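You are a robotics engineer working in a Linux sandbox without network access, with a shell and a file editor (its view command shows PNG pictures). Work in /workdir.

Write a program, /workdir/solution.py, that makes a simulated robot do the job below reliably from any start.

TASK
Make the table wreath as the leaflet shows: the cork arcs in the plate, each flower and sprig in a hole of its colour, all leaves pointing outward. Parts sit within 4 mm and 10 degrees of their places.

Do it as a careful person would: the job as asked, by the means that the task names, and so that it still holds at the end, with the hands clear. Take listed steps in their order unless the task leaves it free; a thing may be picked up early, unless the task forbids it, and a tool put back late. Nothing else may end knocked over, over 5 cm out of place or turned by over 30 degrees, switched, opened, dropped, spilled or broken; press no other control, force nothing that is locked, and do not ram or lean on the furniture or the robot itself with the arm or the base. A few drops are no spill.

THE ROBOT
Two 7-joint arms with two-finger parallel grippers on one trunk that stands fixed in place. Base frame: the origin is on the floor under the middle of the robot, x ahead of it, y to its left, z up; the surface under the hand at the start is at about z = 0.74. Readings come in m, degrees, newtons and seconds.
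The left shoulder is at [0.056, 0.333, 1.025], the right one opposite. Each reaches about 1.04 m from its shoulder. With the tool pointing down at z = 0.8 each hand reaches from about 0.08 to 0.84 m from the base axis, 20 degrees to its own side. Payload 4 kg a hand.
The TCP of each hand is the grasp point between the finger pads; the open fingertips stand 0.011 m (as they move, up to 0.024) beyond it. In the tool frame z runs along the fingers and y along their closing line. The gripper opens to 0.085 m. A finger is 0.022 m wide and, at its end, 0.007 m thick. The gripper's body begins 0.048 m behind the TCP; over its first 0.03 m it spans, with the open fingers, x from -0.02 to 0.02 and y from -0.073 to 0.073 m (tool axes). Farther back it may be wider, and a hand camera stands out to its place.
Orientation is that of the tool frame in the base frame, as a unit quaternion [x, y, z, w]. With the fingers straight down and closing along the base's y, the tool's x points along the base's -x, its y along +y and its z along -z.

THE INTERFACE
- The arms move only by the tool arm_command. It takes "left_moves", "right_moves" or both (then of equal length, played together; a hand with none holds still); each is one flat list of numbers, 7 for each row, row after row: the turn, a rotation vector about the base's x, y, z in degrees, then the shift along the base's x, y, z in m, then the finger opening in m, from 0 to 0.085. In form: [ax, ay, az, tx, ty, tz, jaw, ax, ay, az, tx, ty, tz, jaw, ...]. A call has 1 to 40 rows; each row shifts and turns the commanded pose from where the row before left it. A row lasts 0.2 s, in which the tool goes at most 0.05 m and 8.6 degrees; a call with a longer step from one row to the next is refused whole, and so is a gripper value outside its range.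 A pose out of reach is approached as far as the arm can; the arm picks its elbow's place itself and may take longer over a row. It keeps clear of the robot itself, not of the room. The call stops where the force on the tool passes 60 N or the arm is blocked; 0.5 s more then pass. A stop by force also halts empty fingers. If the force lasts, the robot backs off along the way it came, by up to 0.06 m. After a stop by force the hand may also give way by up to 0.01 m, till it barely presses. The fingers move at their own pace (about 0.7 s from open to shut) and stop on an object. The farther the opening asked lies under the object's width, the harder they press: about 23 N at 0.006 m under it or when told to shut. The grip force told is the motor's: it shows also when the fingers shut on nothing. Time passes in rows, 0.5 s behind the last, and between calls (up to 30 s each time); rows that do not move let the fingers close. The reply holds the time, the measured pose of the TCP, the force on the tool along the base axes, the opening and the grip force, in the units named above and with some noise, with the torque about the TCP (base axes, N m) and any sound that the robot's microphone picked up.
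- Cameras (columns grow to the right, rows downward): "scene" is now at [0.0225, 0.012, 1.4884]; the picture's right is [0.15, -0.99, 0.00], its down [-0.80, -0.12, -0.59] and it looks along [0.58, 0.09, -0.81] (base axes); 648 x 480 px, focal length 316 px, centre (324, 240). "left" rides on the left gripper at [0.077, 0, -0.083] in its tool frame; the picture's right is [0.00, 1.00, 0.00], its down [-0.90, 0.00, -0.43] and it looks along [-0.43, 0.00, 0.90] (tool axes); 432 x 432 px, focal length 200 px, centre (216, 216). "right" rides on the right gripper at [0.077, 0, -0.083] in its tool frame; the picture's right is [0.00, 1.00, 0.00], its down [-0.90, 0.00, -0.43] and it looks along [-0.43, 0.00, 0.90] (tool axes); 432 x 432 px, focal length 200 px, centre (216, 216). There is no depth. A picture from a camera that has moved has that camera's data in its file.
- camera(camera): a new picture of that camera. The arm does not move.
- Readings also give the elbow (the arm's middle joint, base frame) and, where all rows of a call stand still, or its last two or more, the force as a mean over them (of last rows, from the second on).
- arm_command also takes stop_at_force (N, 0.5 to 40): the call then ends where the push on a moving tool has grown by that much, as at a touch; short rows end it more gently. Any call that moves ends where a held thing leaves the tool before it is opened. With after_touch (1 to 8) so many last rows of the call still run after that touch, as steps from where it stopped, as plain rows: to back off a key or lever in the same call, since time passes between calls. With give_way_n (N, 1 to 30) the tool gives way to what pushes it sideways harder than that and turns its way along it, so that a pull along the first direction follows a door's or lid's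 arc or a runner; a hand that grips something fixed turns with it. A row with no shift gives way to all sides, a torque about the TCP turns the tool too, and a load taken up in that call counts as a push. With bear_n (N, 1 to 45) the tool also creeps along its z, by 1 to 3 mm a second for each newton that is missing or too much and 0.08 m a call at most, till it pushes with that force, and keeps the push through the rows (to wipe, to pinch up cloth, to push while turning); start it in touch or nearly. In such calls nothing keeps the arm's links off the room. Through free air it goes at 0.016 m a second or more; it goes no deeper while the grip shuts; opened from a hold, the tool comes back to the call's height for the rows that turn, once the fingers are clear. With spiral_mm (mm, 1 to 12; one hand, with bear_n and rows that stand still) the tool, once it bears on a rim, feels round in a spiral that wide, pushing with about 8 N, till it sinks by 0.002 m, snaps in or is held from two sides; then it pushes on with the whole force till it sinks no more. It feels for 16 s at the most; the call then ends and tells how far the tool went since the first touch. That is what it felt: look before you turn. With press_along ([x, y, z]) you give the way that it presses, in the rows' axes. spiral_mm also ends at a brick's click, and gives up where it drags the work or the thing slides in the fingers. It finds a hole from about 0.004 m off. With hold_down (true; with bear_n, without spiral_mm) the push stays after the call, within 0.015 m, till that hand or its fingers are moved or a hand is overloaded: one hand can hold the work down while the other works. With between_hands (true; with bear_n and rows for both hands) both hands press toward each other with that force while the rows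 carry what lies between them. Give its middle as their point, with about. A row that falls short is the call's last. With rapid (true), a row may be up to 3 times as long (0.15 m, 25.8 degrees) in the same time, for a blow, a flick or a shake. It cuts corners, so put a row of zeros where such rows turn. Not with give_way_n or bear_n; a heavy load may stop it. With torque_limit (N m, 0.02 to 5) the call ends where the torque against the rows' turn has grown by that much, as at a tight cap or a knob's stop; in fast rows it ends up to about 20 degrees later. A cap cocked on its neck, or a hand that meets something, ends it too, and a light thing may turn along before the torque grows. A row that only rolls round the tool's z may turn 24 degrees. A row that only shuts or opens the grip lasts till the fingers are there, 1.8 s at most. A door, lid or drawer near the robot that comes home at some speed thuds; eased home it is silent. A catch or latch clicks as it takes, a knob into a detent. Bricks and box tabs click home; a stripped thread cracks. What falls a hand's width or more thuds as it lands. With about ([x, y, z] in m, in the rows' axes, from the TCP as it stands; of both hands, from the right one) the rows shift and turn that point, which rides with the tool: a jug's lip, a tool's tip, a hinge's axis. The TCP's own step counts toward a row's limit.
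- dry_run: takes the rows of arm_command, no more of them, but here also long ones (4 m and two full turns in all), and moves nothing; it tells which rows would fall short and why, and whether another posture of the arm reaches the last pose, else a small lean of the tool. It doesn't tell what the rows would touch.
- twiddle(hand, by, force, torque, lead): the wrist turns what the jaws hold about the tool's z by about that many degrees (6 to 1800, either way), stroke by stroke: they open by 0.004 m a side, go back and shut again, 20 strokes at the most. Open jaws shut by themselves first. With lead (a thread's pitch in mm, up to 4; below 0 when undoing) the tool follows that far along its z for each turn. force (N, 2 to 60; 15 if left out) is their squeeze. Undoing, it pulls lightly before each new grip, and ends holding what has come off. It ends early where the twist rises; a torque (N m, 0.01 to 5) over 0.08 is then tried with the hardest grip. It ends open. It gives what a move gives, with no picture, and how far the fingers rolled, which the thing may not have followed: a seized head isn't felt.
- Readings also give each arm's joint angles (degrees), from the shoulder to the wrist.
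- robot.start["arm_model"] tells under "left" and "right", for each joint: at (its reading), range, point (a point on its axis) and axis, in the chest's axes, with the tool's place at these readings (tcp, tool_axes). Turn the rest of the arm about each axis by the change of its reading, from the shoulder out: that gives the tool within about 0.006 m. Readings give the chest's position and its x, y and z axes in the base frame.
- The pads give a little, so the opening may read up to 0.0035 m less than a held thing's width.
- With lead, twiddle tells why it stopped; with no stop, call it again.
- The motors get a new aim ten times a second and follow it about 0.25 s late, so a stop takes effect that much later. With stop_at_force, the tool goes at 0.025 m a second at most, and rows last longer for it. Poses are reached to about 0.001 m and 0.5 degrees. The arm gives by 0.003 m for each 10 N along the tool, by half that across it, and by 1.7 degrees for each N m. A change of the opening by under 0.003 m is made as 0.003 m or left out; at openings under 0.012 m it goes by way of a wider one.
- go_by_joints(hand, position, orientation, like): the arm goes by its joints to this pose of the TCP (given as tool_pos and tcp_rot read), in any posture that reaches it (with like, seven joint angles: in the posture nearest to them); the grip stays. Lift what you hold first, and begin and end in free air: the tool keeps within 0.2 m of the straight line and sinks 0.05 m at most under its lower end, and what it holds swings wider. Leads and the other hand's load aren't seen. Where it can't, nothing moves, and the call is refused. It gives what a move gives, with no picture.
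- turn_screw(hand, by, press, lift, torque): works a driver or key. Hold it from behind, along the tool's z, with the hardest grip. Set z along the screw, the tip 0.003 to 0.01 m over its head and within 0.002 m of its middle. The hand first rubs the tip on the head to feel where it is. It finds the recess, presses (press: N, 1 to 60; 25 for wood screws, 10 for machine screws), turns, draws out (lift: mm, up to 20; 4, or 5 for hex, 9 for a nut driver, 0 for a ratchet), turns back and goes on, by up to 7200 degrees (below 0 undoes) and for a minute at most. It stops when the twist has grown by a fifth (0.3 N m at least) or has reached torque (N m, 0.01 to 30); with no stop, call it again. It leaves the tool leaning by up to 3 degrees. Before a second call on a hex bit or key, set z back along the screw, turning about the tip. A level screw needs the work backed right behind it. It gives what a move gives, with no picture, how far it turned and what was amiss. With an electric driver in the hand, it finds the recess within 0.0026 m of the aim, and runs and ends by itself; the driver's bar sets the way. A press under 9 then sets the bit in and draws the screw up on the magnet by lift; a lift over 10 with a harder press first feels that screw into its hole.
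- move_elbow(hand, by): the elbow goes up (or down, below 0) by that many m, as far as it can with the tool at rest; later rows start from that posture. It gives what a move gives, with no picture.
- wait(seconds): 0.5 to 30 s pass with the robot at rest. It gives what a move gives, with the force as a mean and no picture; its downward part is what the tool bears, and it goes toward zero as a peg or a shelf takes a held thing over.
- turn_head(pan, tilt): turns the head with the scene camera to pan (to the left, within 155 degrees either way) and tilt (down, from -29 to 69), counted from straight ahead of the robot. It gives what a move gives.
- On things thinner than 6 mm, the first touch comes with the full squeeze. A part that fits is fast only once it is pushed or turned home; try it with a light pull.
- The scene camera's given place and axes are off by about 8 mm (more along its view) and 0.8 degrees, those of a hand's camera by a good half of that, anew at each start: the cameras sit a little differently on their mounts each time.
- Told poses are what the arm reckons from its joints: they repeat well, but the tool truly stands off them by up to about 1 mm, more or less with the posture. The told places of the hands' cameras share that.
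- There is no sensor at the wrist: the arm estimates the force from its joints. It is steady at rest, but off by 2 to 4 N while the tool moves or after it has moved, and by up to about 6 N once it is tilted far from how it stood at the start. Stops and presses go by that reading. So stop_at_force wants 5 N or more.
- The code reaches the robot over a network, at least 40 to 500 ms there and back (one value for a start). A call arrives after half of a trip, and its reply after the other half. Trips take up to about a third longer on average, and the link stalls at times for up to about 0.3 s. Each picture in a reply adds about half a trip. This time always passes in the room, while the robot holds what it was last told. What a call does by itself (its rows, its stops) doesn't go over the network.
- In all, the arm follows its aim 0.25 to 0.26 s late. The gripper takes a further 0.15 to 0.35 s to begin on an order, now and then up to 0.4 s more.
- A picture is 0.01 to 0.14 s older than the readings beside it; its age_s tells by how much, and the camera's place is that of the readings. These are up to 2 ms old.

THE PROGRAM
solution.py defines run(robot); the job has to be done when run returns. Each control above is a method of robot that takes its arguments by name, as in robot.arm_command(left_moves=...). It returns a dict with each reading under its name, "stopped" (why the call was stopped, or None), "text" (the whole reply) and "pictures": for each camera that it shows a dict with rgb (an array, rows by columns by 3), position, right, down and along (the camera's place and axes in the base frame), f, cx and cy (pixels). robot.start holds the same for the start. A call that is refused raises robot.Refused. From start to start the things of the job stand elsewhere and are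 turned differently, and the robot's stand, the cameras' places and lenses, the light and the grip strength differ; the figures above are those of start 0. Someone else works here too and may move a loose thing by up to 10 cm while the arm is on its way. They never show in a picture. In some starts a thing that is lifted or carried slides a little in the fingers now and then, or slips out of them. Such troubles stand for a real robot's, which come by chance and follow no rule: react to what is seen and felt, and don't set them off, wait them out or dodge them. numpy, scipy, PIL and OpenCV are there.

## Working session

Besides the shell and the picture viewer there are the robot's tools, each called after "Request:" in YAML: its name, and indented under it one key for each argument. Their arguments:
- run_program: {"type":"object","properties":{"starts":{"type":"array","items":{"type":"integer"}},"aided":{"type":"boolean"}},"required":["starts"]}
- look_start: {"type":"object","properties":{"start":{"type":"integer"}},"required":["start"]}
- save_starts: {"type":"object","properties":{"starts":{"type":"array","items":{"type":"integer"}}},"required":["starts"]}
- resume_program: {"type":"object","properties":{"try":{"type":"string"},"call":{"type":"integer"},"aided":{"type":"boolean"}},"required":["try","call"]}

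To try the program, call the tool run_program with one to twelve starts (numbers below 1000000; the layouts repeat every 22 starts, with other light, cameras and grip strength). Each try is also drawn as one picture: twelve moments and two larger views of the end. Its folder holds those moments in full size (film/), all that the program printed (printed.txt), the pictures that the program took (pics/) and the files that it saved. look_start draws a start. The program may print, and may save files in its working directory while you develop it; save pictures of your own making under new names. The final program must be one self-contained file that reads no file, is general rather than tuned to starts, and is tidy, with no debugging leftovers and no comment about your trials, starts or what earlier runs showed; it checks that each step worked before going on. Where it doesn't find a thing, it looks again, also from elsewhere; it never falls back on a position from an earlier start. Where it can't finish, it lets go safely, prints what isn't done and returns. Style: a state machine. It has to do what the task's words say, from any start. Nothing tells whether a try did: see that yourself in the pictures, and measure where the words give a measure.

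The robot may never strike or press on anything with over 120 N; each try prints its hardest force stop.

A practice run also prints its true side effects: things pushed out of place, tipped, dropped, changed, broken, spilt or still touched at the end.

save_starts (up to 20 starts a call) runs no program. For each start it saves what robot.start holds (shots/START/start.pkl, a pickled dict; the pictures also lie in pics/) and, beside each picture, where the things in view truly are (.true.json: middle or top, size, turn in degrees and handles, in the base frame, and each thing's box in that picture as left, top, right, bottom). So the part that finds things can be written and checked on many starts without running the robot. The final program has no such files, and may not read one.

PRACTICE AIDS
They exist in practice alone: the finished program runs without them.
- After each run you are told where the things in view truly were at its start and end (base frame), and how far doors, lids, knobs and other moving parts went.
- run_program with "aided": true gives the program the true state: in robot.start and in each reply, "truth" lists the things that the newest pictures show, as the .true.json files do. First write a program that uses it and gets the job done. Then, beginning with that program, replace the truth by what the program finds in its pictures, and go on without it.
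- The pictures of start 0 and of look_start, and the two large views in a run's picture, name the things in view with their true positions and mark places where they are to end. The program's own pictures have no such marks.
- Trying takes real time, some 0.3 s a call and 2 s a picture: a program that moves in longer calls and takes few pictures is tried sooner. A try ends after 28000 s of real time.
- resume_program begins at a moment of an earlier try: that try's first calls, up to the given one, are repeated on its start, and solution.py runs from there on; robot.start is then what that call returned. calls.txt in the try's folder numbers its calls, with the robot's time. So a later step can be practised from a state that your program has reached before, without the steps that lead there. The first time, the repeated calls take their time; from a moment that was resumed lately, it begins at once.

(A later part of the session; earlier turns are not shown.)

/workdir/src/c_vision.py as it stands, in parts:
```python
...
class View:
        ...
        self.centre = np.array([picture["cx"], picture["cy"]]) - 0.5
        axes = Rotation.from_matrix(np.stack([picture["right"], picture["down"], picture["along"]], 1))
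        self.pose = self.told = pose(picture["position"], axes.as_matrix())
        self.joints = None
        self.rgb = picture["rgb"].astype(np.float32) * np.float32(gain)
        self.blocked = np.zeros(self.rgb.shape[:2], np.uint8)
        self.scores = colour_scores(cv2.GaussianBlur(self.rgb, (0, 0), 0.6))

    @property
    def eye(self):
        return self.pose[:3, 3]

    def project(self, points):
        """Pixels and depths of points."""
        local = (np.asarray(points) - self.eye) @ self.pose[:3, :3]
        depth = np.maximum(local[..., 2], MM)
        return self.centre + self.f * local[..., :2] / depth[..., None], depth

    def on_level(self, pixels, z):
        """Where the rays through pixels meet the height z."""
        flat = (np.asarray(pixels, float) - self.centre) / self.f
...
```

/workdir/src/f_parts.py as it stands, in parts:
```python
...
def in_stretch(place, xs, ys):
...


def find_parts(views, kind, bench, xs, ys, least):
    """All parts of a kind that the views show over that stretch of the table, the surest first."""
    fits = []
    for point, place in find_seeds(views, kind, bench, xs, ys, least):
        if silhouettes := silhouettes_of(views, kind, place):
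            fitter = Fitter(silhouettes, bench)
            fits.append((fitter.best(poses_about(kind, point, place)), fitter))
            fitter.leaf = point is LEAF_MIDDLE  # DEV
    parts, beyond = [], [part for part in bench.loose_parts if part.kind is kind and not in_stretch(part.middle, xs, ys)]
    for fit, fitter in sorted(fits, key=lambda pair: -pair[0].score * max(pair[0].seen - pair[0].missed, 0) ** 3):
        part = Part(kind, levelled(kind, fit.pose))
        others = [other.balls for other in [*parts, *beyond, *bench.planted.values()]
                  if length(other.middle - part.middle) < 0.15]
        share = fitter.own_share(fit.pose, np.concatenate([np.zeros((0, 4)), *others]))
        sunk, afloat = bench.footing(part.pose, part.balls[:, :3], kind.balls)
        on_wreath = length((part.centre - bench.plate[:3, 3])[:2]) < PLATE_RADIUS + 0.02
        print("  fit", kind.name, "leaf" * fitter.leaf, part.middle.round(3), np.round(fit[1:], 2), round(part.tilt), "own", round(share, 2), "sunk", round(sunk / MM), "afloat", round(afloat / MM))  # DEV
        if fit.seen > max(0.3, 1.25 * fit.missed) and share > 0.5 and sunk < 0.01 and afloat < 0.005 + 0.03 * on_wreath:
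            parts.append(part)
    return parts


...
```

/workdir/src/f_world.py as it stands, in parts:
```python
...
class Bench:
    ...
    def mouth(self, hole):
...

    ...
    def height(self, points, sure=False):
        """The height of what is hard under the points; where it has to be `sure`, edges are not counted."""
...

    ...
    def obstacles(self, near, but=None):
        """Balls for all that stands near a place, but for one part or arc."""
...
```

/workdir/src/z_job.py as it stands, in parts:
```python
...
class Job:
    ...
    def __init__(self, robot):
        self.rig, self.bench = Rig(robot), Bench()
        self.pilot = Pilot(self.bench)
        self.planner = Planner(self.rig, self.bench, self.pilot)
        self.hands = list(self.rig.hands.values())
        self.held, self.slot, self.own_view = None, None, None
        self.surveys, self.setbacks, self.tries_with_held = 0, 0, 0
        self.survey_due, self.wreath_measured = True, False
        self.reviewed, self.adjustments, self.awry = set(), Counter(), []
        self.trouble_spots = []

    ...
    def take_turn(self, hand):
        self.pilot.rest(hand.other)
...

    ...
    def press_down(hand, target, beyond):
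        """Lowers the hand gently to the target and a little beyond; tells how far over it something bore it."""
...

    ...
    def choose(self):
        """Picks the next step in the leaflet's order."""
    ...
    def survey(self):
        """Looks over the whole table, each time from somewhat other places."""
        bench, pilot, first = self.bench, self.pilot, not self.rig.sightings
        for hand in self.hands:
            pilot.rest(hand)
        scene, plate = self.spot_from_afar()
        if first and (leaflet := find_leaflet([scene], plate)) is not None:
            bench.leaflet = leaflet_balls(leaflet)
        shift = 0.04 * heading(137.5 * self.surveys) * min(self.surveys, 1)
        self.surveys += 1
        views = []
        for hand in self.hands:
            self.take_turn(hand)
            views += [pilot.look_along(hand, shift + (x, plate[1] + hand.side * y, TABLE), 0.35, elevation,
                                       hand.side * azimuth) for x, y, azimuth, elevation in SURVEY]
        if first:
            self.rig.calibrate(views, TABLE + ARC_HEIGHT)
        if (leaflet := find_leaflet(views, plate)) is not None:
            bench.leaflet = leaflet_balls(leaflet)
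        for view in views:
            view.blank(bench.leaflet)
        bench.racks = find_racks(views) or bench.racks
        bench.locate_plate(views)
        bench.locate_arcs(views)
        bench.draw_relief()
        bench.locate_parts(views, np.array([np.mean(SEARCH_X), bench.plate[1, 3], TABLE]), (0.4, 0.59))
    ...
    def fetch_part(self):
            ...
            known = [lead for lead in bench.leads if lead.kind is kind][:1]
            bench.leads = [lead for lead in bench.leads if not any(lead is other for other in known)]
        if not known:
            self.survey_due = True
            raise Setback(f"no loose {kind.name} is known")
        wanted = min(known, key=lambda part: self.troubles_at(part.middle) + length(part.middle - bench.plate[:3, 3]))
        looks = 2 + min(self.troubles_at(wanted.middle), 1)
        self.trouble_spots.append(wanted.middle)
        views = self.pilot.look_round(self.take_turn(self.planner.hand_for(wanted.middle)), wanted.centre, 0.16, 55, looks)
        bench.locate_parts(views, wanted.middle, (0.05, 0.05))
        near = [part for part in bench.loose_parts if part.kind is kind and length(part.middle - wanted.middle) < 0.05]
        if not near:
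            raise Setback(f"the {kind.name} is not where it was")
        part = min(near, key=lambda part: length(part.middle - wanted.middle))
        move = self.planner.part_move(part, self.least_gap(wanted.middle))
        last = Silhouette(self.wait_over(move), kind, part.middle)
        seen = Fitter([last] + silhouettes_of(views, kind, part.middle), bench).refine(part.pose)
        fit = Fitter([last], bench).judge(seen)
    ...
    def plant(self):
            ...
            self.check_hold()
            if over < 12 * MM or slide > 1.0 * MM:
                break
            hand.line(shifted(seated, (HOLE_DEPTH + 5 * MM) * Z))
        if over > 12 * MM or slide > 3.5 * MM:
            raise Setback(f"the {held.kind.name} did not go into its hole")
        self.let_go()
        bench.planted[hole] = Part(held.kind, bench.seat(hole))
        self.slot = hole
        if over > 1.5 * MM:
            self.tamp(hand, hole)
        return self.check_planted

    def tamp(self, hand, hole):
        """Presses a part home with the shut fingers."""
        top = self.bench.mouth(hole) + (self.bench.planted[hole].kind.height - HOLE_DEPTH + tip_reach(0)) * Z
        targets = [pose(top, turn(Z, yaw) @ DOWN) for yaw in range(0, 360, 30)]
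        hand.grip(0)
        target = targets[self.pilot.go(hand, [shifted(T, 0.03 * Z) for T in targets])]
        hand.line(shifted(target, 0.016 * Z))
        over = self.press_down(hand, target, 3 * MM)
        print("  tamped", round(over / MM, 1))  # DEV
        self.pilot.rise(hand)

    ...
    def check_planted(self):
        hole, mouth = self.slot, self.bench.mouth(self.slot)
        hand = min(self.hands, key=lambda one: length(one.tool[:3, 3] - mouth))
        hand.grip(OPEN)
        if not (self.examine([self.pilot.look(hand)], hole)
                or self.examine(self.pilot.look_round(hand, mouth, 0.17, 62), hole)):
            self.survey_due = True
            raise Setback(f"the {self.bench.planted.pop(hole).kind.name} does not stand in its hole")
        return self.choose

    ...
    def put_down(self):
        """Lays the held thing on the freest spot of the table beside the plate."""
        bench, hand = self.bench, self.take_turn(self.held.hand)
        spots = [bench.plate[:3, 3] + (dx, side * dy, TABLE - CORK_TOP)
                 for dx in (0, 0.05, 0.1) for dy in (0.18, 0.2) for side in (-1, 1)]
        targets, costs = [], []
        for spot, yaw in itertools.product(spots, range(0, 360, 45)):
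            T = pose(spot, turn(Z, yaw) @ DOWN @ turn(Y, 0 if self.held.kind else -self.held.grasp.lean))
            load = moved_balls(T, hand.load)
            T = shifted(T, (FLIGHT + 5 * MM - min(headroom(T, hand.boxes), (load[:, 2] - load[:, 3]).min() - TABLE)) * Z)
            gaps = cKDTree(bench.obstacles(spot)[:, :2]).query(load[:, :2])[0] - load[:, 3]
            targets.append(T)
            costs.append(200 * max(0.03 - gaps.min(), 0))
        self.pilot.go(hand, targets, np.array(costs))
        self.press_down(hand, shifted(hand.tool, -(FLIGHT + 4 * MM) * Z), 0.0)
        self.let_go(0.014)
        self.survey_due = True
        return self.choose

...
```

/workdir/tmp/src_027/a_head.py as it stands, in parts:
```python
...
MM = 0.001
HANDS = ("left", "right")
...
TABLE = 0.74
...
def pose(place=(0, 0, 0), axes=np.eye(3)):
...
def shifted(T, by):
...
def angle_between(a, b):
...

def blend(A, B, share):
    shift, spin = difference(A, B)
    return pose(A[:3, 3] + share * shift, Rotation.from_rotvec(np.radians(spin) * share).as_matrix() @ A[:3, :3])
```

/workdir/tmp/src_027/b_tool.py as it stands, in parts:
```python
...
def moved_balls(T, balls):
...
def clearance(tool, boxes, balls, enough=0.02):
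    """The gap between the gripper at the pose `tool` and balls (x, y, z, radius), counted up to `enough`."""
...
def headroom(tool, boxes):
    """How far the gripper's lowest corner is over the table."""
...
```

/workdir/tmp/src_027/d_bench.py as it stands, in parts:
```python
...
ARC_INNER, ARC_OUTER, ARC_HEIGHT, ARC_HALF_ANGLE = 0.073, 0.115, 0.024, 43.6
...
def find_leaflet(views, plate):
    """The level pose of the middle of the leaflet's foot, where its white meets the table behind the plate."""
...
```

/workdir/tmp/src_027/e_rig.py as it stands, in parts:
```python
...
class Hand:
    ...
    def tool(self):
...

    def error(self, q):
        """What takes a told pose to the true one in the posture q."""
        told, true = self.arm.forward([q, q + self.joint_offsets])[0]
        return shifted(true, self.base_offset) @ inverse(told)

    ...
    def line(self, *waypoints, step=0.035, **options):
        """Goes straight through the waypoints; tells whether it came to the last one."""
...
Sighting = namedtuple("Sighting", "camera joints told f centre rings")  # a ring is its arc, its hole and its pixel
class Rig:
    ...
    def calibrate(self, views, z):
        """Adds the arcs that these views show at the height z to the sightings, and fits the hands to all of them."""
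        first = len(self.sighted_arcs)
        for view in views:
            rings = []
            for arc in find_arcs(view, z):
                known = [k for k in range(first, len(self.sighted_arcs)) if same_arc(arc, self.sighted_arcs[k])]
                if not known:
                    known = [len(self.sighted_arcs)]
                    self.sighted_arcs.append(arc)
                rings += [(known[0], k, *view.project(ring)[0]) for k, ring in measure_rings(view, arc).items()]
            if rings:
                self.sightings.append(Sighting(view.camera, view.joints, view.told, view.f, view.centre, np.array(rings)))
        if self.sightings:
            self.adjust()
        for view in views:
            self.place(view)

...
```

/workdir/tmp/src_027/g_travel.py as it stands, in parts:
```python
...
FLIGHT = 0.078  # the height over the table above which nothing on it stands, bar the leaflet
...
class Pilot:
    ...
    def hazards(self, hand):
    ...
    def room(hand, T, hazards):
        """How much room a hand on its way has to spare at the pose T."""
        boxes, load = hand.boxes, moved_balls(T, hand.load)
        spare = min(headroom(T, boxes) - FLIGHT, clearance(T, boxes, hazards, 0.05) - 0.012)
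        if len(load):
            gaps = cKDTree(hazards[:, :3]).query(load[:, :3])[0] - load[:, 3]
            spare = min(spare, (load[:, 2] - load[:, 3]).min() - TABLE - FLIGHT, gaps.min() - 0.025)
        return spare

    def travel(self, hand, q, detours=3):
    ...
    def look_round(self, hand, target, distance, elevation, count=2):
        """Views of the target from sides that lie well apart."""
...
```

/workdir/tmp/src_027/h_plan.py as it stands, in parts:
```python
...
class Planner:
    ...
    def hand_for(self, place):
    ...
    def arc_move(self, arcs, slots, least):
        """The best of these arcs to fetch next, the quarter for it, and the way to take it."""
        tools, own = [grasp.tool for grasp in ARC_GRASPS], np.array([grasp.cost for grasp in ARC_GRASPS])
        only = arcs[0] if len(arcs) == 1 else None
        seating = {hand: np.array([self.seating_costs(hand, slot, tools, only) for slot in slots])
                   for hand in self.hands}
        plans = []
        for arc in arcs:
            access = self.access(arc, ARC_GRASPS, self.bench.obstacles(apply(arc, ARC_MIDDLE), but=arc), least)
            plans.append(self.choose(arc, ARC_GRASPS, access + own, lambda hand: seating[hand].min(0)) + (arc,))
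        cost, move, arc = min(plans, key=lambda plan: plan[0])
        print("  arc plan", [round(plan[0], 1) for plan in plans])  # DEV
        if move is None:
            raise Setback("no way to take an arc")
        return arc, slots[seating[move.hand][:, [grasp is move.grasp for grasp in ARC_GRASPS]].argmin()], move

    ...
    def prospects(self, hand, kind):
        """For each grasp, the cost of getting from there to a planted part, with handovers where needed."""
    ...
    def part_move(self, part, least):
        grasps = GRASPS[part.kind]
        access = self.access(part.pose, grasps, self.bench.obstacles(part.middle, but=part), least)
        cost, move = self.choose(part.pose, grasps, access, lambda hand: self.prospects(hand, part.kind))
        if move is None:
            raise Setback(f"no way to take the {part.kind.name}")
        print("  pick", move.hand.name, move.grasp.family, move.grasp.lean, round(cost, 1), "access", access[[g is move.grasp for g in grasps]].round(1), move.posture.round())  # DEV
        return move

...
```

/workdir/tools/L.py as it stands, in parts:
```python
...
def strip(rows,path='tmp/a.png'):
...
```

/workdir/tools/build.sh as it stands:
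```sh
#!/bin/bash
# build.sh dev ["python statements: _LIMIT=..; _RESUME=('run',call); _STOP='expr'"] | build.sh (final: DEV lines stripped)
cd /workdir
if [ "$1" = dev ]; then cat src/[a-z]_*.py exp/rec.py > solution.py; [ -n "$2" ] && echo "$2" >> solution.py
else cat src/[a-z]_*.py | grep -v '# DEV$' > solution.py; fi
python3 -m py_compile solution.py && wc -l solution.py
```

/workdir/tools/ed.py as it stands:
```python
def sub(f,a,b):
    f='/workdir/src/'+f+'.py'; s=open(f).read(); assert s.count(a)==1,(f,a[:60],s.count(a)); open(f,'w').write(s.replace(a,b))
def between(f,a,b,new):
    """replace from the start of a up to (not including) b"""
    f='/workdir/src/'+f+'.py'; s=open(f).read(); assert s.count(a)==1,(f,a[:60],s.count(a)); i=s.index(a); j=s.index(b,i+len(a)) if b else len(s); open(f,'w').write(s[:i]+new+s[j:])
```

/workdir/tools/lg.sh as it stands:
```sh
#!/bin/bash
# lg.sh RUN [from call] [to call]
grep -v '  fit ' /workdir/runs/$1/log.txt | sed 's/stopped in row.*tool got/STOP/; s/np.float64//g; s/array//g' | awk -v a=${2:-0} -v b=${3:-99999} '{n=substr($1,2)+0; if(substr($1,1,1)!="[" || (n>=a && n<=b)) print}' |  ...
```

```bash
cd /workdir && python3 - <<'E'
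import sys; sys.path.insert(0,'tools')
from ed import *
sub('z_job','''        if first:
            self.rig.calibrate(views, TABLE + ARC_HEIGHT)
''','''        if len({sighting.camera for sighting in self.rig.sightings}) < len(HANDS):
            self.rig.calibrate(views, TABLE + ARC_HEIGHT)
''')
sub('z_job','bench, pilot, first = self.bench, self.pilot, not self.rig.sightings','bench, pilot = self.bench, self.pilot')
sub('z_job','if first and (leaflet := find_leaflet([scene], plate)) is not None:','if not self.surveys and (leaflet := find_leaflet([scene], plate)) is not None:')
sub('z_job','self.held, self.slot, self.own_view = None, None, None','self.held, self.slot, self.hole, self.own_view = None, None, None, None')
sub('z_job','        self.slot = hole\n','        self.hole = hole\n')
sub('z_job','hole, mouth = self.slot, self.bench.mouth(self.slot)','hole, mouth = self.hole, self.bench.mouth(self.hole)')
E
cat > tools/lint.py <<'E'
import ast,re,glob,collections,symtable,builtins
src=''.join(l for f in sorted(glob.glob('/workdir/src/[a-z]_*.py')) for l in open(f) if not l.rstrip().endswith('# DEV'))
for i,l in enumerate(src.split('\n'),1):
    if len(l)>120: print('LONG',i,len(l),l.strip()[:70])
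    if l!=l.rstrip(): print('TRAIL',i)
tree=ast.parse(src)
loads=collections.Counter(n.id for n in ast.walk(tree) if isinstance(n,ast.Name) and isinstance(n.ctx,ast.Load))
attrs=collections.Counter(n.attr for n in ast.walk(tree) if isinstance(n,ast.Attribute) and isinstance(n.ctx,ast.Load))
defined=set()
for n in tree.body:
    names=[n.name] if isinstance(n,(ast.FunctionDef,ast.ClassDef)) else [x.id for t in n.targets for x in ast.walk(t) if isinstance(x,ast.Name)] if isinstance(n,ast.Assign) else [a.asname or a.name for a in n.names] if isinstance(n,(ast.Import,ast.ImportFrom)) else []
    for x in names:
        if x in defined: print('REDEFINED',x)
        defined.add(x)
        if not loads[x] and x!='run': print('unused global',x)
    if isinstance(n,ast.ClassDef):
        for m in n.body:
            if isinstance(m,ast.FunctionDef) and not attrs[m.name] and not m.name.startswith('__'): print('unused method',n.name,m.name)
for n in ast.walk(tree):
    if isinstance(n,ast.Attribute) and isinstance(n.ctx,ast.Store) and not attrs[n.attr]: print('unused attr',n.attr)
    if isinstance(n,ast.FunctionDef):
        L={x.id for x in ast.walk(n) if isinstance(x,ast.Name) and isinstance(x.ctx,ast.Load)}
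        S={x.id for x in ast.walk(n) if isinstance(x,ast.Name) and isinstance(x.ctx,ast.Store)}|{a.arg for a in n.args.args}
        for x in S-L-{'_','self'}: print('unused local',n.name,x)
def walk(t):
    for s in t.get_symbols():
        if s.is_global() and s.is_referenced() and s.get_name() not in defined and not hasattr(builtins,s.get_name()): print('UNDEFINED',t.get_name(),s.get_name())
    for c in t.get_children(): walk(c)
walk(symtable.symtable(src,'s','exec'))
print(len(src.split('\n')),'lines')
E
python3 tools/lint.py
```

```text
LONG 793 122 self.sightings.append(Sighting(view.camera, view.joints, view.told, vi
LONG 1216 121 parts, beyond = [], [part for part in bench.loose_parts if part.kind i
LONG 2147 123 views = self.pilot.look_round(self.take_turn(self.planner.hand_for(wan
LONG 2359 121 T = shifted(T, (FLIGHT + 5 * MM - min(headroom(T, hand.boxes), (load[:
unused global blend
unused method Part tilt
unused local arc_move cost
unused local part_move cost
unused local tamp over
UNDEFINED top end
UNDEFINED top depth
UNDEFINED top radius
UNDEFINED top z
UNDEFINED top kind
2398 lines
```

```bash
cd /workdir && python3 - <<'E'
import sys; sys.path.insert(0,'tools')
from ed import *
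sub('e_rig','''                self.sightings.append(Sighting(view.camera, view.joints, view.told, view.f, view.centre, np.array(rings)))
''','''                rings = np.array(rings)
                self.sightings.append(Sighting(view.camera, view.joints, view.told, view.f, view.centre, rings))
''')
sub('f_parts','''    parts, beyond = [], [part for part in bench.loose_parts if part.kind is kind and not in_stretch(part.middle, xs, ys)]
''','''    beyond = [part for part in bench.loose_parts if part.kind is kind and not in_stretch(part.middle, xs, ys)]
    parts = []
''')
sub('z_job','''        views = self.pilot.look_round(self.take_turn(self.planner.hand_for(wanted.middle)), wanted.centre, 0.16, 55, looks)
''','''        hand = self.take_turn(self.planner.hand_for(wanted.middle))
        views = self.pilot.look_round(hand, wanted.centre, 0.16, 55, looks)
''')
sub('z_job','''            load = moved_balls(T, hand.load)
            T = shifted(T, (FLIGHT + 5 * MM - min(headroom(T, hand.boxes), (load[:, 2] - load[:, 3]).min() - TABLE)) * Z)
            gaps = cKDTree(bench.obstacles(spot)[:, :2]).query(load[:, :2])[0] - load[:, 3]
            targets.append(T)
''','''            load = moved_balls(T, hand.load)
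            gaps = cKDTree(bench.obstacles(spot)[:, :2]).query(load[:, :2])[0] - load[:, 3]
            targets.append(shifted(T, (FLIGHT + 5 * MM - hand.height(T)) * Z))
''')
sub('e_rig','''    def error(self, q):''','''    def height(self, T):
        """How far the lowest point of the gripper and its load is over the table, with the tool at T."""
        load = moved_balls(T, self.load)
        return min([headroom(T, self.boxes), *(load[:, 2] - load[:, 3] - TABLE)])

    def error(self, q):''')
sub('g_travel','''        load = moved_balls(T, hand.load)
        lowest = min([headroom(T, hand.boxes), *(load[:, 2] - load[:, 3] - TABLE)])
        if back or lowest < FLIGHT:
            hand.line(T, shifted(T, max(FLIGHT + 4 * MM - lowest, 0) * Z), step=0.02)
''','''        if back or hand.height(T) < FLIGHT:
            hand.line(T, shifted(T, max(FLIGHT + 4 * MM - hand.height(T), 0) * Z), step=0.02)
''')
sub('g_travel','''        boxes, load = hand.boxes, moved_balls(T, hand.load)
        spare = min(headroom(T, boxes) - FLIGHT, clearance(T, boxes, hazards, 0.05) - 0.012)
        if len(load):
            gaps = cKDTree(hazards[:, :3]).query(load[:, :3])[0] - load[:, 3]
            spare = min(spare, (load[:, 2] - load[:, 3]).min() - TABLE - FLIGHT, gaps.min() - 0.025)
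        return spare
''','''        spare = min(hand.height(T) - FLIGHT, clearance(T, hand.boxes, hazards, 0.05) - 0.012)
        if len(hand.load):
            load = moved_balls(T, hand.load)
            gaps = cKDTree(hazards[:, :3]).query(load[:, :3])[0] - load[:, 3]
            spare = min(spare, gaps.min() - 0.025)
        return spare
''')
between('a_head','\n\ndef blend(','ZZZ') if False else None
s=open('src/a_head.py').read(); s=s[:s.index('\n\ndef blend(')]; open('src/a_head.py','w').write(s)
sub('f_parts','''
    @property
    def tilt(self):
        return angle_between(self.pose[:3, 2], Z)
''','''    tilt = property(lambda self: angle_between(self.pose[:3, 2], Z))  # DEV
''')
sub('h_plan','cost, move, arc = min(plans, key=lambda plan: plan[0])','_, move, arc = min(plans, key=lambda plan: plan[0])')
sub('h_plan','cost, move = self.choose(part.pose, grasps, access, lambda hand: self.prospects(hand, part.kind))','_, move = self.choose(part.pose, grasps, access, lambda hand: self.prospects(hand, part.kind))')
sub('h_plan','move.grasp.lean, round(cost, 1), "access"','move.grasp.lean, round(_, 1), "access"')
sub('z_job','''        over = self.press_down(hand, target, 3 * MM)
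        print("  tamped", round(over / MM, 1))  # DEV
''','''        self.press_down(hand, target, 3 * MM)
        print("  tamped", round((hand.tool[2, 3] - target[2, 3]) / MM, 1))  # DEV
''')
E
tail -c 200 src/a_head.py; python3 tools/lint.py; tools/build.sh dev "_LIMIT=1700; _STOP='job.setbacks>20'"
```

```text
, B):
    """The shift and the turn (a rotation vector in degrees) that take pose A to pose B."""
    return B[:3, 3] - A[:3, 3], np.degrees(Rotation.from_matrix(B[:3, :3] @ A[:3, :3].T).as_rotvec())
UNDEFINED top end
UNDEFINED top depth
UNDEFINED top radius
UNDEFINED top z
UNDEFINED top kind
2393 lines
2470 solution.py
```

Request:
run_program:
  starts: [23,40,44,47,64,49]
  aided: true

```text
start 23: the program ran to its end; ended at 1939 s after 829 calls; force stops 0; side effects: none; picture: runs/029_start23/film.png
truly, at the start (base frame, m): wreath plate middle [0.501, -0.011, 0.748], turned 178.0 degrees; cork arc middle [0.453, 0.208, 0.752], turned -2.0 degrees; cork arc middle [0.665, 0.17, 0.752], turned 0.0 degrees; cork arc middle [0.464, -0.218, 0.752], turned 171.0 degrees; cork arc middle [0.734, -0.228, 0.752], turned 168.0 degrees; paper rose middle [0.754, 0.263, 0.765], turned 84.0 degrees; paper buttercup middle [0.497, 0.435, 0.765], turned -52.0 degrees; paper buttercup middle [0.665, 0.241, 0.765], turned 0.0 degrees; paper rose middle [0.4, 0.304, 0.765], turned -152.0 degrees; paper buttercup middle [0.734, 0.416, 0.765], turned -71.0 degrees; paper rose middle [0.599, 0.238, 0.765], turned -11.0 degrees; paper rose middle [0.638, 0.432, 0.765], turned 134.0 degrees; paper buttercup middle [0.696, -0.048, 0.765], turned 14.0 degrees; leaf sprig middle [0.457, -0.326, 0.768], turned 90.0 degrees; leaf sprig middle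 [0.532, -0.446, 0.761], turned -168.0 degrees; leaf sprig middle [0.391, -0.426, 0.761], turned 72.0 degrees
truly, at the end (base frame, m): wreath plate middle [0.501, -0.011, 0.748], turned 178.0 degrees; cork arc middle [0.442, 0.051, 0.76], turned 43.0 degrees; cork arc middle [0.438, -0.07, 0.76], turned 133.0 degrees; cork arc middle [0.559, -0.074, 0.76], turned -137.0 degrees; cork arc middle [0.563, 0.046, 0.76], turned -47.0 degrees; paper rose middle [0.42, -0.061, 0.778], turned 21.0 degrees; paper buttercup middle [0.522, 0.079, 0.778], turned -19.0 degrees; paper buttercup middle [0.478, -0.103, 0.778], turned -76.0 degrees; paper rose middle [0.451, 0.068, 0.778], turned 71.0 degrees; paper buttercup middle [0.408, 0.01, 0.778], turned 167.0 degrees; paper rose middle [0.581, 0.037, 0.778], turned 46.0 degrees; paper rose middle [0.551, -0.092, 0.778], turned -24.0 degrees; paper buttercup middle [0.593, -0.034, 0.778], turned 52.0 degrees; leaf sprig middle [0.428, -0.112, 0.775], turned -126.0 degrees; leaf sprig middle [0.573, 0.088, 0.775], turned 54.0 degrees; leaf sprig middle [0.399, 0.06, 0.775], turned 147.0 degrees
[712] fetch_part: no way to take the buttercup | [827] The wreath is made. real 1737

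start 40: the program ran to its end; ended at 2885 s after 1103 calls; force stops 0; side effects: none; picture: runs/029_start40/film.png
truly, at the start (base frame, m): wreath plate middle [0.471, -0.027, 0.748], turned -179.0 degrees; cork arc middle [0.399, 0.173, 0.752], turned -1.0 degrees; cork arc middle [0.65, 0.16, 0.752], turned -1.0 degrees; cork arc middle [0.436, -0.212, 0.752], turned -175.0 degrees; cork arc middle [0.627, -0.212, 0.752], turned -176.0 degrees; paper rose middle [0.342, 0.376, 0.765], turned 4.0 degrees; paper buttercup middle [0.754, 0.272, 0.765], turned -21.0 degrees; paper buttercup middle [0.507, 0.395, 0.765], turned 58.0 degrees; paper rose middle [0.427, 0.45, 0.765], turned -64.0 degrees; paper buttercup middle [0.714, 0.388, 0.765], turned 63.0 degrees; paper rose middle [0.594, 0.427, 0.765], turned 26.0 degrees; paper rose middle [0.626, 0.247, 0.765], turned 69.0 degrees; paper buttercup middle [0.347, 0.246, 0.765], turned 97.0 degrees; leaf sprig middle [0.764, -0.336, 0.761], turned 73.0 degrees; leaf sprig middle [0.372, -0.301, 0.761], turned 114.0 degrees; leaf sprig middle [0.487, -0.327, 0.768], turned 91.0 degrees
truly, at the end (base frame, m): wreath plate middle [0.471, -0.027, 0.748], turned -179.0 degrees; cork arc middle [0.53, 0.033, 0.76], turned -44.0 degrees; cork arc middle [0.41, 0.032, 0.76], turned 46.0 degrees; cork arc middle [0.532, -0.087, 0.76], turned -135.0 degrees; cork arc middle [0.412, -0.089, 0.76], turned 136.0 degrees; paper rose middle [0.417, 0.05, 0.778], turned -133.0 degrees; paper buttercup middle [0.487, 0.064, 0.778], turned -54.0 degrees; paper buttercup middle [0.379, -0.01, 0.778], turned 41.0 degrees; paper rose middle [0.394, -0.081, 0.778], turned -154.0 degrees; paper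 buttercup middle [0.454, -0.121, 0.778], turned 25.0 degrees; paper rose middle [0.548, 0.026, 0.778], turned -27.0 degrees; paper rose middle [0.524, -0.105, 0.778], turned 69.0 degrees; paper buttercup middle [0.564, -0.045, 0.778], turned 98.0 degrees; leaf sprig middle [0.591, -0.002, 0.775], turned 11.0 degrees; leaf sprig middle [0.445, 0.093, 0.775], turned 103.0 degrees; leaf sprig middle [0.496, -0.148, 0.775], turned -78.0 degrees
[99] fetch_arc: the thing has left the fingers | [171] fetch_arc: the thing has left the fingers | [293] plant: the sprig has slid in the fingers | [360] HEARD: thud | [366] inspect: the thing has left the fingers | [565] plant: the sprig has slid in the fingers | ...10... | [743] inspect: the thing has left the fingers | [1099] The wreath is made. real 2297

start 44: the program ran to its end; ended at 3750 s after 1380 calls; force stops 0; side effects: wr bud on the floor; picture: runs/029_start44/film.png
truly, at the start (base frame, m): wreath plate middle [0.475, 0.125, 0.748], turned -90.0 degrees; cork arc middle [0.352, 0.307, 0.752], turned 3.0 degrees; cork arc middle [0.534, 0.328, 0.752], turned 5.0 degrees; cork arc middle [0.367, -0.073, 0.752], turned -1.0 degrees; cork arc middle [0.572, -0.075, 0.752], turned 174.0 degrees; paper rose middle [0.35, 0.57, 0.765], turned -159.0 degrees; paper buttercup middle [0.294, 0.186, 0.765], turned -125.0 degrees; paper buttercup middle [0.666, 0.192, 0.765], turned -14.0 degrees; paper rose middle [0.624, 0.588, 0.765], turned 127.0 degrees; paper buttercup middle [0.673, 0.422, 0.765], turned -81.0 degrees; paper rose middle [0.448, 0.566, 0.765], turned 152.0 degrees; paper rose middle [0.748, 0.498, 0.765], turned -18.0 degrees; paper buttercup middle [0.402, 0.362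, 0.758], turned 173.0 degrees; leaf sprig middle [0.307, -0.179, 0.762], turned 43.0 degrees; leaf sprig middle [0.308, 0.058, 0.761], turned 62.0 degrees; leaf sprig middle [0.43, -0.171, 0.768], turned 90.0 degrees
truly, at the end (base frame, m): wreath plate middle [0.449, 0.26, 0.748], turned -73.0 degrees; cork arc middle [0.374, 0.299, 0.76], turned 62.0 degrees; cork arc middle [0.488, 0.337, 0.76], turned -27.0 degrees; cork arc middle [0.41, 0.184, 0.76], turned 152.0 degrees; cork arc middle [0.504, 0.263, 0.785], turned -169.0 degrees; paper rose middle [0.376, 0.319, 0.778], turned 41.0 degrees; paper buttercup middle [0.356, 0.25, 0.778], turned -134.0 degrees; paper buttercup middle [0.439, 0.355, 0.778], turned 102.0 degrees; paper rose middle [0.391, 0.186, 0.778], turned 148.0 degrees; paper buttercup middle [0.46, 0.166, 0.778], turned 69.0 degrees; paper rose middle [0.508, 0.335, 0.778], turned 152.0 degrees; paper rose middle [0.482, 0.28, 0.784], turned -15.0 degrees; leaf sprig middle [0.424, 0.262, 0.778], turned -165.0 degrees; leaf sprig middle [0.416, 0.141, 0.775], turned -102.0 degrees; leaf sprig middle [0.33, 0.291, 0.775], turned 171.0 degrees; leaf sprig middle [0.551, 0.328, 0.775], turned 50.0 degrees
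[71] fetch_arc: the fingers did not get round the arc | [217] fetch_part: the thing has left the fingers | [323] plant: the sprig has slid in the fingers | [513] plant: the sprig has slid in the fingers | [723] HEARD: thud | [733] inspect: the thing has left the fingers | ...24... | [1376] fetch_part: no loose buttercup is known | limit real 3058

start 47: the program ran to its end; ended at 2036 s after 855 calls; force stops 0; side effects: none; picture: runs/029_start47/film.png
truly, at the start (base frame, m): wreath plate middle [0.533, -0.09, 0.748], turned 177.0 degrees; cork arc middle [0.383, 0.102, 0.752], turned -6.0 degrees; cork arc middle [0.587, 0.126, 0.752], turned 4.0 degrees; cork arc middle [0.375, -0.27, 0.752], turned -180.0 degrees; cork arc middle [0.565, -0.27, 0.752], turned -180.0 degrees; paper rose middle [0.339, 0.376, 0.765], turned 158.0 degrees; paper buttercup middle [0.289, 0.201, 0.765], turned -36.0 degrees; paper buttercup middle [0.658, 0.293, 0.765], turned 133.0 degrees; paper rose middle [0.417, 0.378, 0.765], turned 127.0 degrees; paper buttercup middle [0.677, 0.223, 0.765], turned -132.0 degrees; paper rose middle [0.536, 0.388, 0.765], turned 84.0 degrees; paper rose middle [0.752, 0.224, 0.765], turned 81.0 degrees; paper buttercup middle [0.59, 0.185, 0.753], turned 61.0 degrees; leaf sprig middle [0.288, -0.357, 0.761], turned -86.0 degrees; leaf sprig middle [0.382, -0.471, 0.768], turned -91.0 degrees; leaf sprig middle [0.263, -0.466, 0.745], turned 162.0 degrees
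truly, at the end (base frame, m): wreath plate middle [0.533, -0.09, 0.748], turned 177.0 degrees; cork arc middle [0.595, -0.032, 0.76], turned -48.0 degrees; cork arc middle [0.475, -0.027, 0.76], turned 43.0 degrees; cork arc middle [0.469, -0.148, 0.76], turned 132.0 degrees; cork arc middle [0.589, -0.155, 0.76], turned -138.0 degrees; paper rose middle [0.58, -0.172, 0.778], turned 139.0 degrees; paper buttercup middle [0.509, -0.182, 0.778], turned -163.0 degrees; paper buttercup middle [0.441, -0.067, 0.778], turned 135.0 degrees; paper rose middle [0.452, -0.139, 0.778], turned 64.0 degrees; paper buttercup middle [0.555, 0.002, 0.778], turned -49.0 degrees; paper rose middle [0.483, -0.009, 0.778], turned -48.0 degrees; paper rose middle [0.613, -0.041, 0.778], turned 51.0 degrees; paper buttercup middle [0.624, -0.115, 0.778], turned 85.0 degrees; leaf sprig middle [0.513, 0.032, 0.775], turned 98.0 degrees; leaf sprig middle [0.63, -0.166, 0.775], turned -39.0 degrees; leaf sprig middle [0.654, -0.072, 0.775], turned 8.0 degrees
[100] fetch_arc: the fingers did not get round the arc | [853] The wreath is made. real 1717

start 64: the program ran to its end; ended at 1758 s after 812 calls; force stops 0; side effects: none; picture: runs/029_start64/film.png
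truly, at the start (base frame, m): wreath plate middle [0.487, 0.034, 0.748], turned 176.0 degrees; cork arc middle [0.471, 0.225, 0.752], turned 3.0 degrees; cork arc middle [0.665, 0.22, 0.752], turned 0.0 degrees; cork arc middle [0.467, -0.164, 0.752], turned -173.0 degrees; cork arc middle [0.654, -0.158, 0.752], turned 170.0 degrees; paper rose middle [0.462, 0.485, 0.765], turned 159.0 degrees; paper buttercup middle [0.625, 0.464, 0.765], turned -17.0 degrees; paper buttercup middle [0.53, 0.489, 0.765], turned -67.0 degrees; paper rose middle [0.384, 0.402, 0.765], turned -55.0 degrees; paper buttercup middle [0.472, 0.282, 0.757], turned 7.0 degrees; paper rose middle [0.608, 0.334, 0.771], turned -90.0 degrees; paper rose middle [0.669, 0.005, 0.765], turned -48.0 degrees; paper buttercup middle [0.685, 0.299, 0.765], turned 139.0 degrees; leaf sprig middle [0.458, -0.413, 0.761], turned -171.0 degrees; leaf sprig middle [0.398, -0.327, 0.759], turned 170.0 degrees; leaf sprig middle [0.532, -0.276, 0.768], turned 90.0 degrees
truly, at the end (base frame, m): wreath plate middle [0.487, 0.034, 0.748], turned 176.0 degrees; cork arc middle [0.431, 0.098, 0.76], turned 41.0 degrees; cork arc middle [0.551, 0.089, 0.76], turned -49.0 degrees; cork arc middle [0.542, -0.03, 0.76], turned -139.0 degrees; cork arc middle [0.423, -0.023, 0.76], turned 131.0 degrees; paper rose middle [0.533, -0.047, 0.778], turned -23.0 degrees; paper buttercup middle [0.396, 0.059, 0.778], turned -42.0 degrees; paper buttercup middle [0.577, 0.01, 0.778], turned -174.0 degrees; paper rose middle [0.405, -0.014, 0.778], turned -118.0 degrees; paper buttercup middle [0.463, -0.058, 0.778], turned 82.0 degrees; paper rose middle [0.44, 0.115, 0.778], turned 124.0 degrees; paper rose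 middle [0.568, 0.08, 0.778], turned -48.0 degrees; paper buttercup middle [0.511, 0.124, 0.778], turned -148.0 degrees; leaf sprig middle [0.389, 0.109, 0.775], turned 143.0 degrees; leaf sprig middle [0.47, 0.156, 0.775], turned 100.0 degrees; leaf sprig middle [0.412, -0.065, 0.775], turned -127.0 degrees
[810] The wreath is made. real 1467

start 49: the program ran to its end; ended at 2035 s after 815 calls; force stops 0; side effects: none; picture: runs/029_start49/film.png
truly, at the start (base frame, m): wreath plate middle [0.416, 0.132, 0.748], turned -90.0 degrees; cork arc middle [0.228, 0.133, 0.752], turned 91.0 degrees; cork arc middle [0.525, 0.309, 0.752], turned -1.0 degrees; cork arc middle [0.321, -0.074, 0.752], turned -169.0 degrees; cork arc middle [0.546, -0.061, 0.752], turned 177.0 degrees; paper rose middle [0.247, 0.504, 0.765], turned -177.0 degrees; paper buttercup middle [0.383, 0.506, 0.771], turned 114.0 degrees; paper buttercup middle [0.601, 0.448, 0.765], turned -157.0 degrees; paper rose middle [0.39, 0.334, 0.765], turned 29.0 degrees; paper buttercup middle [0.253, 0.578, 0.765], turned 164.0 degrees; paper rose middle [0.297, 0.353, 0.765], turned -160.0 degrees; paper rose middle [0.596, 0.556, 0.765], turned 1.0 degrees; paper buttercup middle [0.441, 0.581, 0.765], turned 88.0 degrees; leaf sprig middle [0.272, -0.15, 0.762], turned 14.0 degrees; leaf sprig middle [0.382, -0.295, 0.761], turned 74.0 degrees; leaf sprig middle [0.238, -0.274, 0.761], turned 91.0 degrees
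truly, at the end (base frame, m): wreath plate middle [0.416, 0.132, 0.748], turned -90.0 degrees; cork arc middle [0.356, 0.07, 0.76], turned 136.0 degrees; cork arc middle [0.475, 0.193, 0.76], turned -45.0 degrees; cork arc middle [0.477, 0.073, 0.76], turned -135.0 degrees; cork arc middle [0.354, 0.192, 0.76], turned 46.0 degrees; paper rose middle [0.252, 0.45, 0.754], turned 179.0 degrees; paper buttercup middle [0.383, 0.506, 0.771], turned 114.0 degrees; paper buttercup middle [0.601, 0.448, 0.765], turned -157.0 degrees; paper rose middle [0.493, 0.185, 0.778], turned -24.0 degrees; paper buttercup middle [0.253, 0.578, 0.765], turned 164.0 degrees; paper rose middle [0.361, 0.21, 0.778], turned -144.0 degrees; paper rose middle [0.338, 0.078, 0.778], turned -81.0 degrees; paper buttercup middle [0.441, 0.581, 0.765], turned 88.0 degrees; leaf sprig middle [0.441, 0.012, 0.775], turned -77.0 degrees; leaf sprig middle [0.295, 0.105, 0.775], turned -168.0 degrees; leaf sprig middle [0.518, 0.064, 0.775], turned -35.0 degrees
[47] fetch_arc: the thing has left the fingers | [664] fetch_part: the fingers did not get round the crown | [708] fetch_part: the rose is not where it was | [712] fetch_part: no way to take the rose | [718] fetch_part: no way to take the rose | [724] fetch_part: no way to take the rose | ...22... | [814] fetch_part: no way to take the rose | limit real 1579
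```

```bash
cd /workdir; W=200 tools/lg.sh 029_start44 695 1380 | grep -v 'shift\|File\|^  \| fit \|lead\|\] [a-z_]*$\|yaws\|aside' | head -120
```

```text
[697 t1847 r1458]   rings (1, 1) 6 2 [-0.   0.6] [0.2 0.4]
[703 t1856 r1472]   over -0.7 None slide 0.0 lateral [-0.2 -0.2  0.7] [0. 0. 0.]
[707 t1862 r1476]   examine (1, 1) rose [0.87 0.01] [0.5 0.7 0.5] 0.0 0.0 TRUE [0.421, 0.203, 0.778] {'tilt': 0}
[712 t1883 r1489]   pick left crown 15 1.1 access [0.2] [-30.  56. -34.  62.  30.  55.  -3.]
[715 t1894 r1494]   part rose [0.7476 0.4964 0.7781] 0 [668.74   0.9    0.  ] [ 0.4 -0.1 -0.5] [-0. -0. -0.]
[720 t1903 r1499]   gripped crown 0.0388 11.2 [ 0.3 -0.4 -0.1]
[723 t1912 r1505] HEARD: thud
[723 t1912 r1505]   STOPPED go_by_joints stopped (left hand): the held thing left the tool; the commanded pose is now the measured 
[723 t1912 r1505] trying another way: the left arm found no way
[733 t1938 r1522] inspect: the thing has left the fingers
[767 t2024 r1595]   survey [0.4736 0.1248] 0.5329330647068611 0 2 [0, 2, 4]
[773 t2065 r1617]   pick left stem 180 5.2 access [0.] [-20.  59. -27.  51.  26.  75.  94.]
[777 t2076 r1624]   part rose [0.692  0.4551 0.7507] 178 [620.95   0.67   0.01] [ 0.1  0.  -0.1] [-0.1 -0.4  7.8]
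[784 t2086 r1629]   gripped stem 0.006 32.7 [ 0.2 -0.5 -0.6]
[785 t2088 r1630]   STOPPED arm_command stopped in row 6 (left hand): the held thing left the tool; the commanded pose is now the 
[785 t2088 r1630] fetch_part: the thing has left the fingers
[818 t2166 r1684]   survey [0.4737 0.1248] 0.498334465004733 0 2 [0, 2, 4]
[823 t2194 r1704]   pick left crown 0 0.6 access [0.] [-35.  54. -24.  61.  21.  69.  75.]
[826 t2204 r1709]   part rose [0.6236 0.5877 0.7778] 0 [641.78   0.88   0.  ] [ 0.1 -0.  -0. ] [0. 0. 0.]
[832 t2214 r1718]   gripped crown 0.0388 13.0 [ 0.3 -0.2 -0.1]
[841 t2238 r1740]   held  tip [ 0.2  0.5 -0.1] [0.68 0.01] [0.   0.01 0.01 0.03] mid [ 0.9 -0.1 13.3] moved [ 0.5  0.1 -0.4] [ -1.5  -0.2 -14. ]
[844 t2247 r1750]   rings (2, 1) 5 2 [-0.3  0.2] [-0.4 -0.1]
[847 t2253 r1756]   over -0.6 None slide 0.0 lateral [-0.1 -0.1  0.6] [0. 0. 0.]
[851 t2259 r1761]   examine (2, 1) rose [0.84 0.02] [0.2 0.7 0.3] 0.0 0.0 
[859 t2286 r1779]   pick left stem 180 5.1 access [0.] [-21.  58. -28.  53.  26.  74. -42.]
[862 t2293 r1785]   part rose [0.6913 0.4544 0.7508] 179 [714.96   0.82   0.  ] [ 0.  0. -0.] [-0.2  0.1 -4.9]
[866 t2301 r1790]   gripped stem 0.006 33.5 [-0.1 -0.1  0.1]
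[867 t2303 r1794]   handover crown 15 2.1 0.4 [-17.  73. -39.  84. -50.  72.  19.] [-44.  61. -41. 118. -64.  53. -82.]
[873 t2319 r1810]   held  tip [0. 0. 0.] [0.74 0.01] [0.   0.01] mid [ 3.4  0.2 41.4] moved [ 3.3  0.2 -6.5] [-0.4 -5.6 -0. ]
[874 t2325 r1817]   handover crown 0 1.9 0.2 [-21.  66. -35. 121. -98.  59. -23.] [-31.  66. -33.  91. -48.  77.  21.]
[879 t2337 r1828]   held  tip [0. 0. 0.] [0.73 0.  ] [0.01 0.  ] mid [ 0.4 -0.1 46.2] moved [-3.  -0.3  4.7] [0.5 0.  0. ]
[885 t2348 r1842]   gripped crown 0.0396 13.1 [ 0.1  0.  -0.3]
[889 t2357 r1851]   REFUSED go_by_joints it found no way there; nothing moved
[896 t2376 r1872]   held  tip [-0.   0.2  0. ] [0.68 0.02] [0.02 0.02 0.03 0.01] mid [ 0.6  0.  13.2] moved [ 0.5  0.1 -0.4] [ 2.2 -0.3 -9.4]
[899 t2385 r1880]   rings (3, 1) 4 2 [-0.4  0.1] [-0.1 -0.2]
[902 t2391 r1885]   over -1.1 None slide 0.0 lateral [0.  0.3 1.1] [0. 0. 0.]
[906 t2397 r1890]   examine (3, 1) rose [0.85 0.01] [-0.8  0.1  0.2] 0.0 0.0 TRUE [0.526, 0.047, 0.778] {'tilt': 0}
[911 t2409 r1902]   pick right crown 0 0.7 access [0.] [ 48.  50. -34.  75.  28.  63.  32.]
[915 t2426 r1910]   part buttercup [0.2927 0.1856 0.7763] 0 [529.24   0.86   0.  ] [-0.1  0.   0. ] [ 0.  0. -0.]
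[920 t2436 r1915]   gripped crown 0.0364 12.2 [ 0.4 -0.1  0.3]
[932 t2466 r1939]   held  tip [0.  0.2 0. ] [0.55 0.02] [0.02 0.04 0.02 0.  ] mid [ 0.1 -0.  13.7] moved [ 0.4 -0.4 -0. ] [  1.1  -0.7 -17. ]
[935 t2478 r1947]   rings (1, 3) 3 1 [0.3 0.4] [0.3 0.4]
[941 t2487 r1954]   over -1.2 None slide 0.0 lateral [-0.3  0.2  1.2] [0. 0. 0.]
[945 t2493 r1959]   examine (1, 3) buttercup [0.85 0.01] [ 0.4 -0.4  0.2] 0.0 0.0 TRUE [0.382, 0.143, 0.778] {'tilt': 0}
[950 t2509 r1971]   pick left crown 0 0.5 access [0.] [  1.  55. -28.  60.  24.  70.  65.]
[954 t2521 r1980]   part buttercup [0.6646 0.191  0.7757] 0 [530.52   0.86   0.  ] [-0.  -0.1  0.1] [ 0. -0.  0.]
[960 t2532 r1990]   gripped crown 0.0356 12.1 [ 0.2 -0.   0.5]
[969 t2556 r2013]   held  tip [-0.   0.2 -0. ] [0.55 0.01] [0.   0.01 0.   0.02] mid [ 1.2 -0.  12.3] moved [ 1.2  0.2 -1.3] [-1.9 -2.7 -0.5]
[972 t2566 r2020]   rings (0, 3) 3 1 [-0.5  0.9] [-0.5  0.9]
[978 t2575 r2029]   over -1.7 None slide 1.4 lateral [-0.4 -0.1  1.7] [0. 0. 0.]
[982 t2581 r2035]   examine (0, 3) buttercup [0.86 0.01] [ 0.9 -0.6 -0.4] 0.0 0.0 TRUE [0.493, 0.219, 0.778] {'tilt': 0}
[987 t2590 r2043]   pick right crown -45 7.3 access [1.9] [ 23.  68. -64.  86.  88.  26. -32.]
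[990 t2603 r2055] HEARD: thud
[991 t2603 r2056]   part buttercup [0.4003 0.3507 0.7579] 90 [-80.27   0.13   0.63] [0.1 0.1 0. ] [ 0.3 -0.4 -0.4]
[991 t2603 r2056] fetch_part: the buttercup does not lie as it seemed to
[996 t2622 r2066] fetch_part: the buttercup is not where it was
[1000 t2631 r2073]   pick left stem 180 4.9 access [0.] [-15.  50. -25.  71.  22.  64.  33.]
[1003 t2639 r2076]   part buttercup [0.6413 0.3564 0.7527] 179 [622.45   0.83   0.  ] [ 0.   0.1 -0.2] [-1.4  0.1  0. ]
[1008 t2648 r2080]   gripped stem 0.0056 33.6 [-0.2 -0.3  0.1]
[1009 t2650 r2087]   handover crown 15 2.3 0.6 [-17.  73. -39.  84. -50.  72.  19.] [-44.  60. -41. 118. -64.  53. -82.]
[1015 t2668 r2099]   held  tip [0. 0. 0.] [0.64 0.  ] [0.   0.01] mid [ 1.4 -0.2 45.5] moved [ 1.4 -0.8 -1.1] [ 0.7 -1.1  0. ]
[1021 t2679 r2106]   gripped crown 0.0356 13.2 [ 1.1 -0.5 -0.5]
[1026 t2693 r2117]   REFUSED go_by_joints it found no way there; nothing moved
[1034 t2715 r2134]   held  tip [-0.1 -0.  -0. ] [0.8  0.01] [0.04 0.01 0.01 0.  ] mid [ 0.9 -0.  15.2] moved [ 1.1 -0.1  1.9] [-0.9  0.1 -1.2]
[1037 t2725 r2141]   rings (3, 3) 0 0 None []
[1039 t2728 r2148]   rings (3, 3) 0 0 None []
[1048 t2756 r2173] plant: the plate is not to be seen
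[1058 t2788 r2203]   held  tip [ 0.  -0.2 -0. ] [0.61 0.02] [0.02 0.04 0.03 0.  ] mid [ 0.2  0.1 19.3] moved [-0.7  0.1  4.1] [-1.2  0.2  9.2]
[1061 t2801 r2217]   rings (3, 3) 0 0 None []
[1063 t2803 r2220]   rings (3, 3) 0 0 None []
[1072 t2831 r2245] plant: the plate is not to be seen
[1083 t2865 r2272]   held  tip [ 0.3 -0.1  0.2] [0.64 0.01] [0.01 0.01 0.02 0.  ] mid [ 0.2  0.  19.7] moved [-0.  -0.   0.4] [-5.3 -0.5 18.8]
[1086 t2882 r2283]   rings (3, 3) 0 0 None []
[1088 t2884 r2285]   rings (3, 3) 0 0 None []
[1097 t2906 r2302] plant: the plate was not where it had been
[1108 t2937 r2326]   held  tip [-0.2 -0.5  0. ] [0.57 0.01] [0.01 0.02 0.01 0.  ] mid [ 0.2  0.  18.8] moved [ 0.1 -0.  -0.9] [0.4 0.3 0.4]
[1111 t2946 r2335]   rings (2, 3) 1 1 [ 0.2 -0.6] [ 0.2 -0.6]
[1115 t2953 r2342]   over -0.8 None slide 0.0 lateral [-0.4  0.   0.8] [0. 0. 0.]
[1119 t2959 r2345]   examine (2, 3) buttercup [0.86 0.01] [-0.7 -0.5  0.2] 0.0 0.0 TRUE [0.46, 0.166, 0.778] {'tilt': 0}
[1128 t2985 r2373] fetch_part: the buttercup is not where it was
[1128 t2985 r2373] fetch_part: no loose buttercup is known
[1159 t3066 r2425]   survey [0.4488 0.2603] 17.49833446500473 0 2 [2, 1, 0]
[1159 t3066 r2425] fetch_part: no loose buttercup is known
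[1190 t3155 r2534]   survey [0.4486 0.2603] 17.49833446500473 0 2 [2, 1, 0]
[1190 t3155 r2534] fetch_part: no loose buttercup is known
[1221 t3265 r2629]   survey [0.4486 0.2601] 17.49833446500473 0 2 [2, 1, 0]
[1221 t3265 r2629] fetch_part: no loose buttercup is known
[1252 t3361 r2717]   survey [0.4488 0.2602] 17.49833446500473 0 2 [1, 0, 0]
[1252 t3361 r2717] fetch_part: no loose buttercup is known
[1283 t3461 r2803]   survey [0.4485 0.2601] 17.49833446500473 0 2 [2, 1, 0]
[1283 t3461 r2803] fetch_part: no loose buttercup is known
[1314 t3556 r2896]   survey [0.4487 0.2603] 17.49833446500473 0 2 [2, 1, 0]
[1314 t3556 r2896] fetch_part: no loose buttercup is known
[1345 t3654 r2979]   survey [0.4485 0.2602] 17.49833446500473 0 2 [2, 1, 0]
[1345 t3654 r2979] fetch_part: no loose buttercup is known
[1376 t3749 r3058]   survey [0.4487 0.2601] 17.49833446500473 0 2 [2, 1, 0]
[1376 t3749 r3058] fetch_part: no loose buttercup is known
Traceback (most recent call last):
KeyError: 'stop condition'
[1376 t3749 r3058] END {'go_by_joints': (536, 1517), 'camera': (469, 330), 'arm_command': (371, 512)} cpu 569
```

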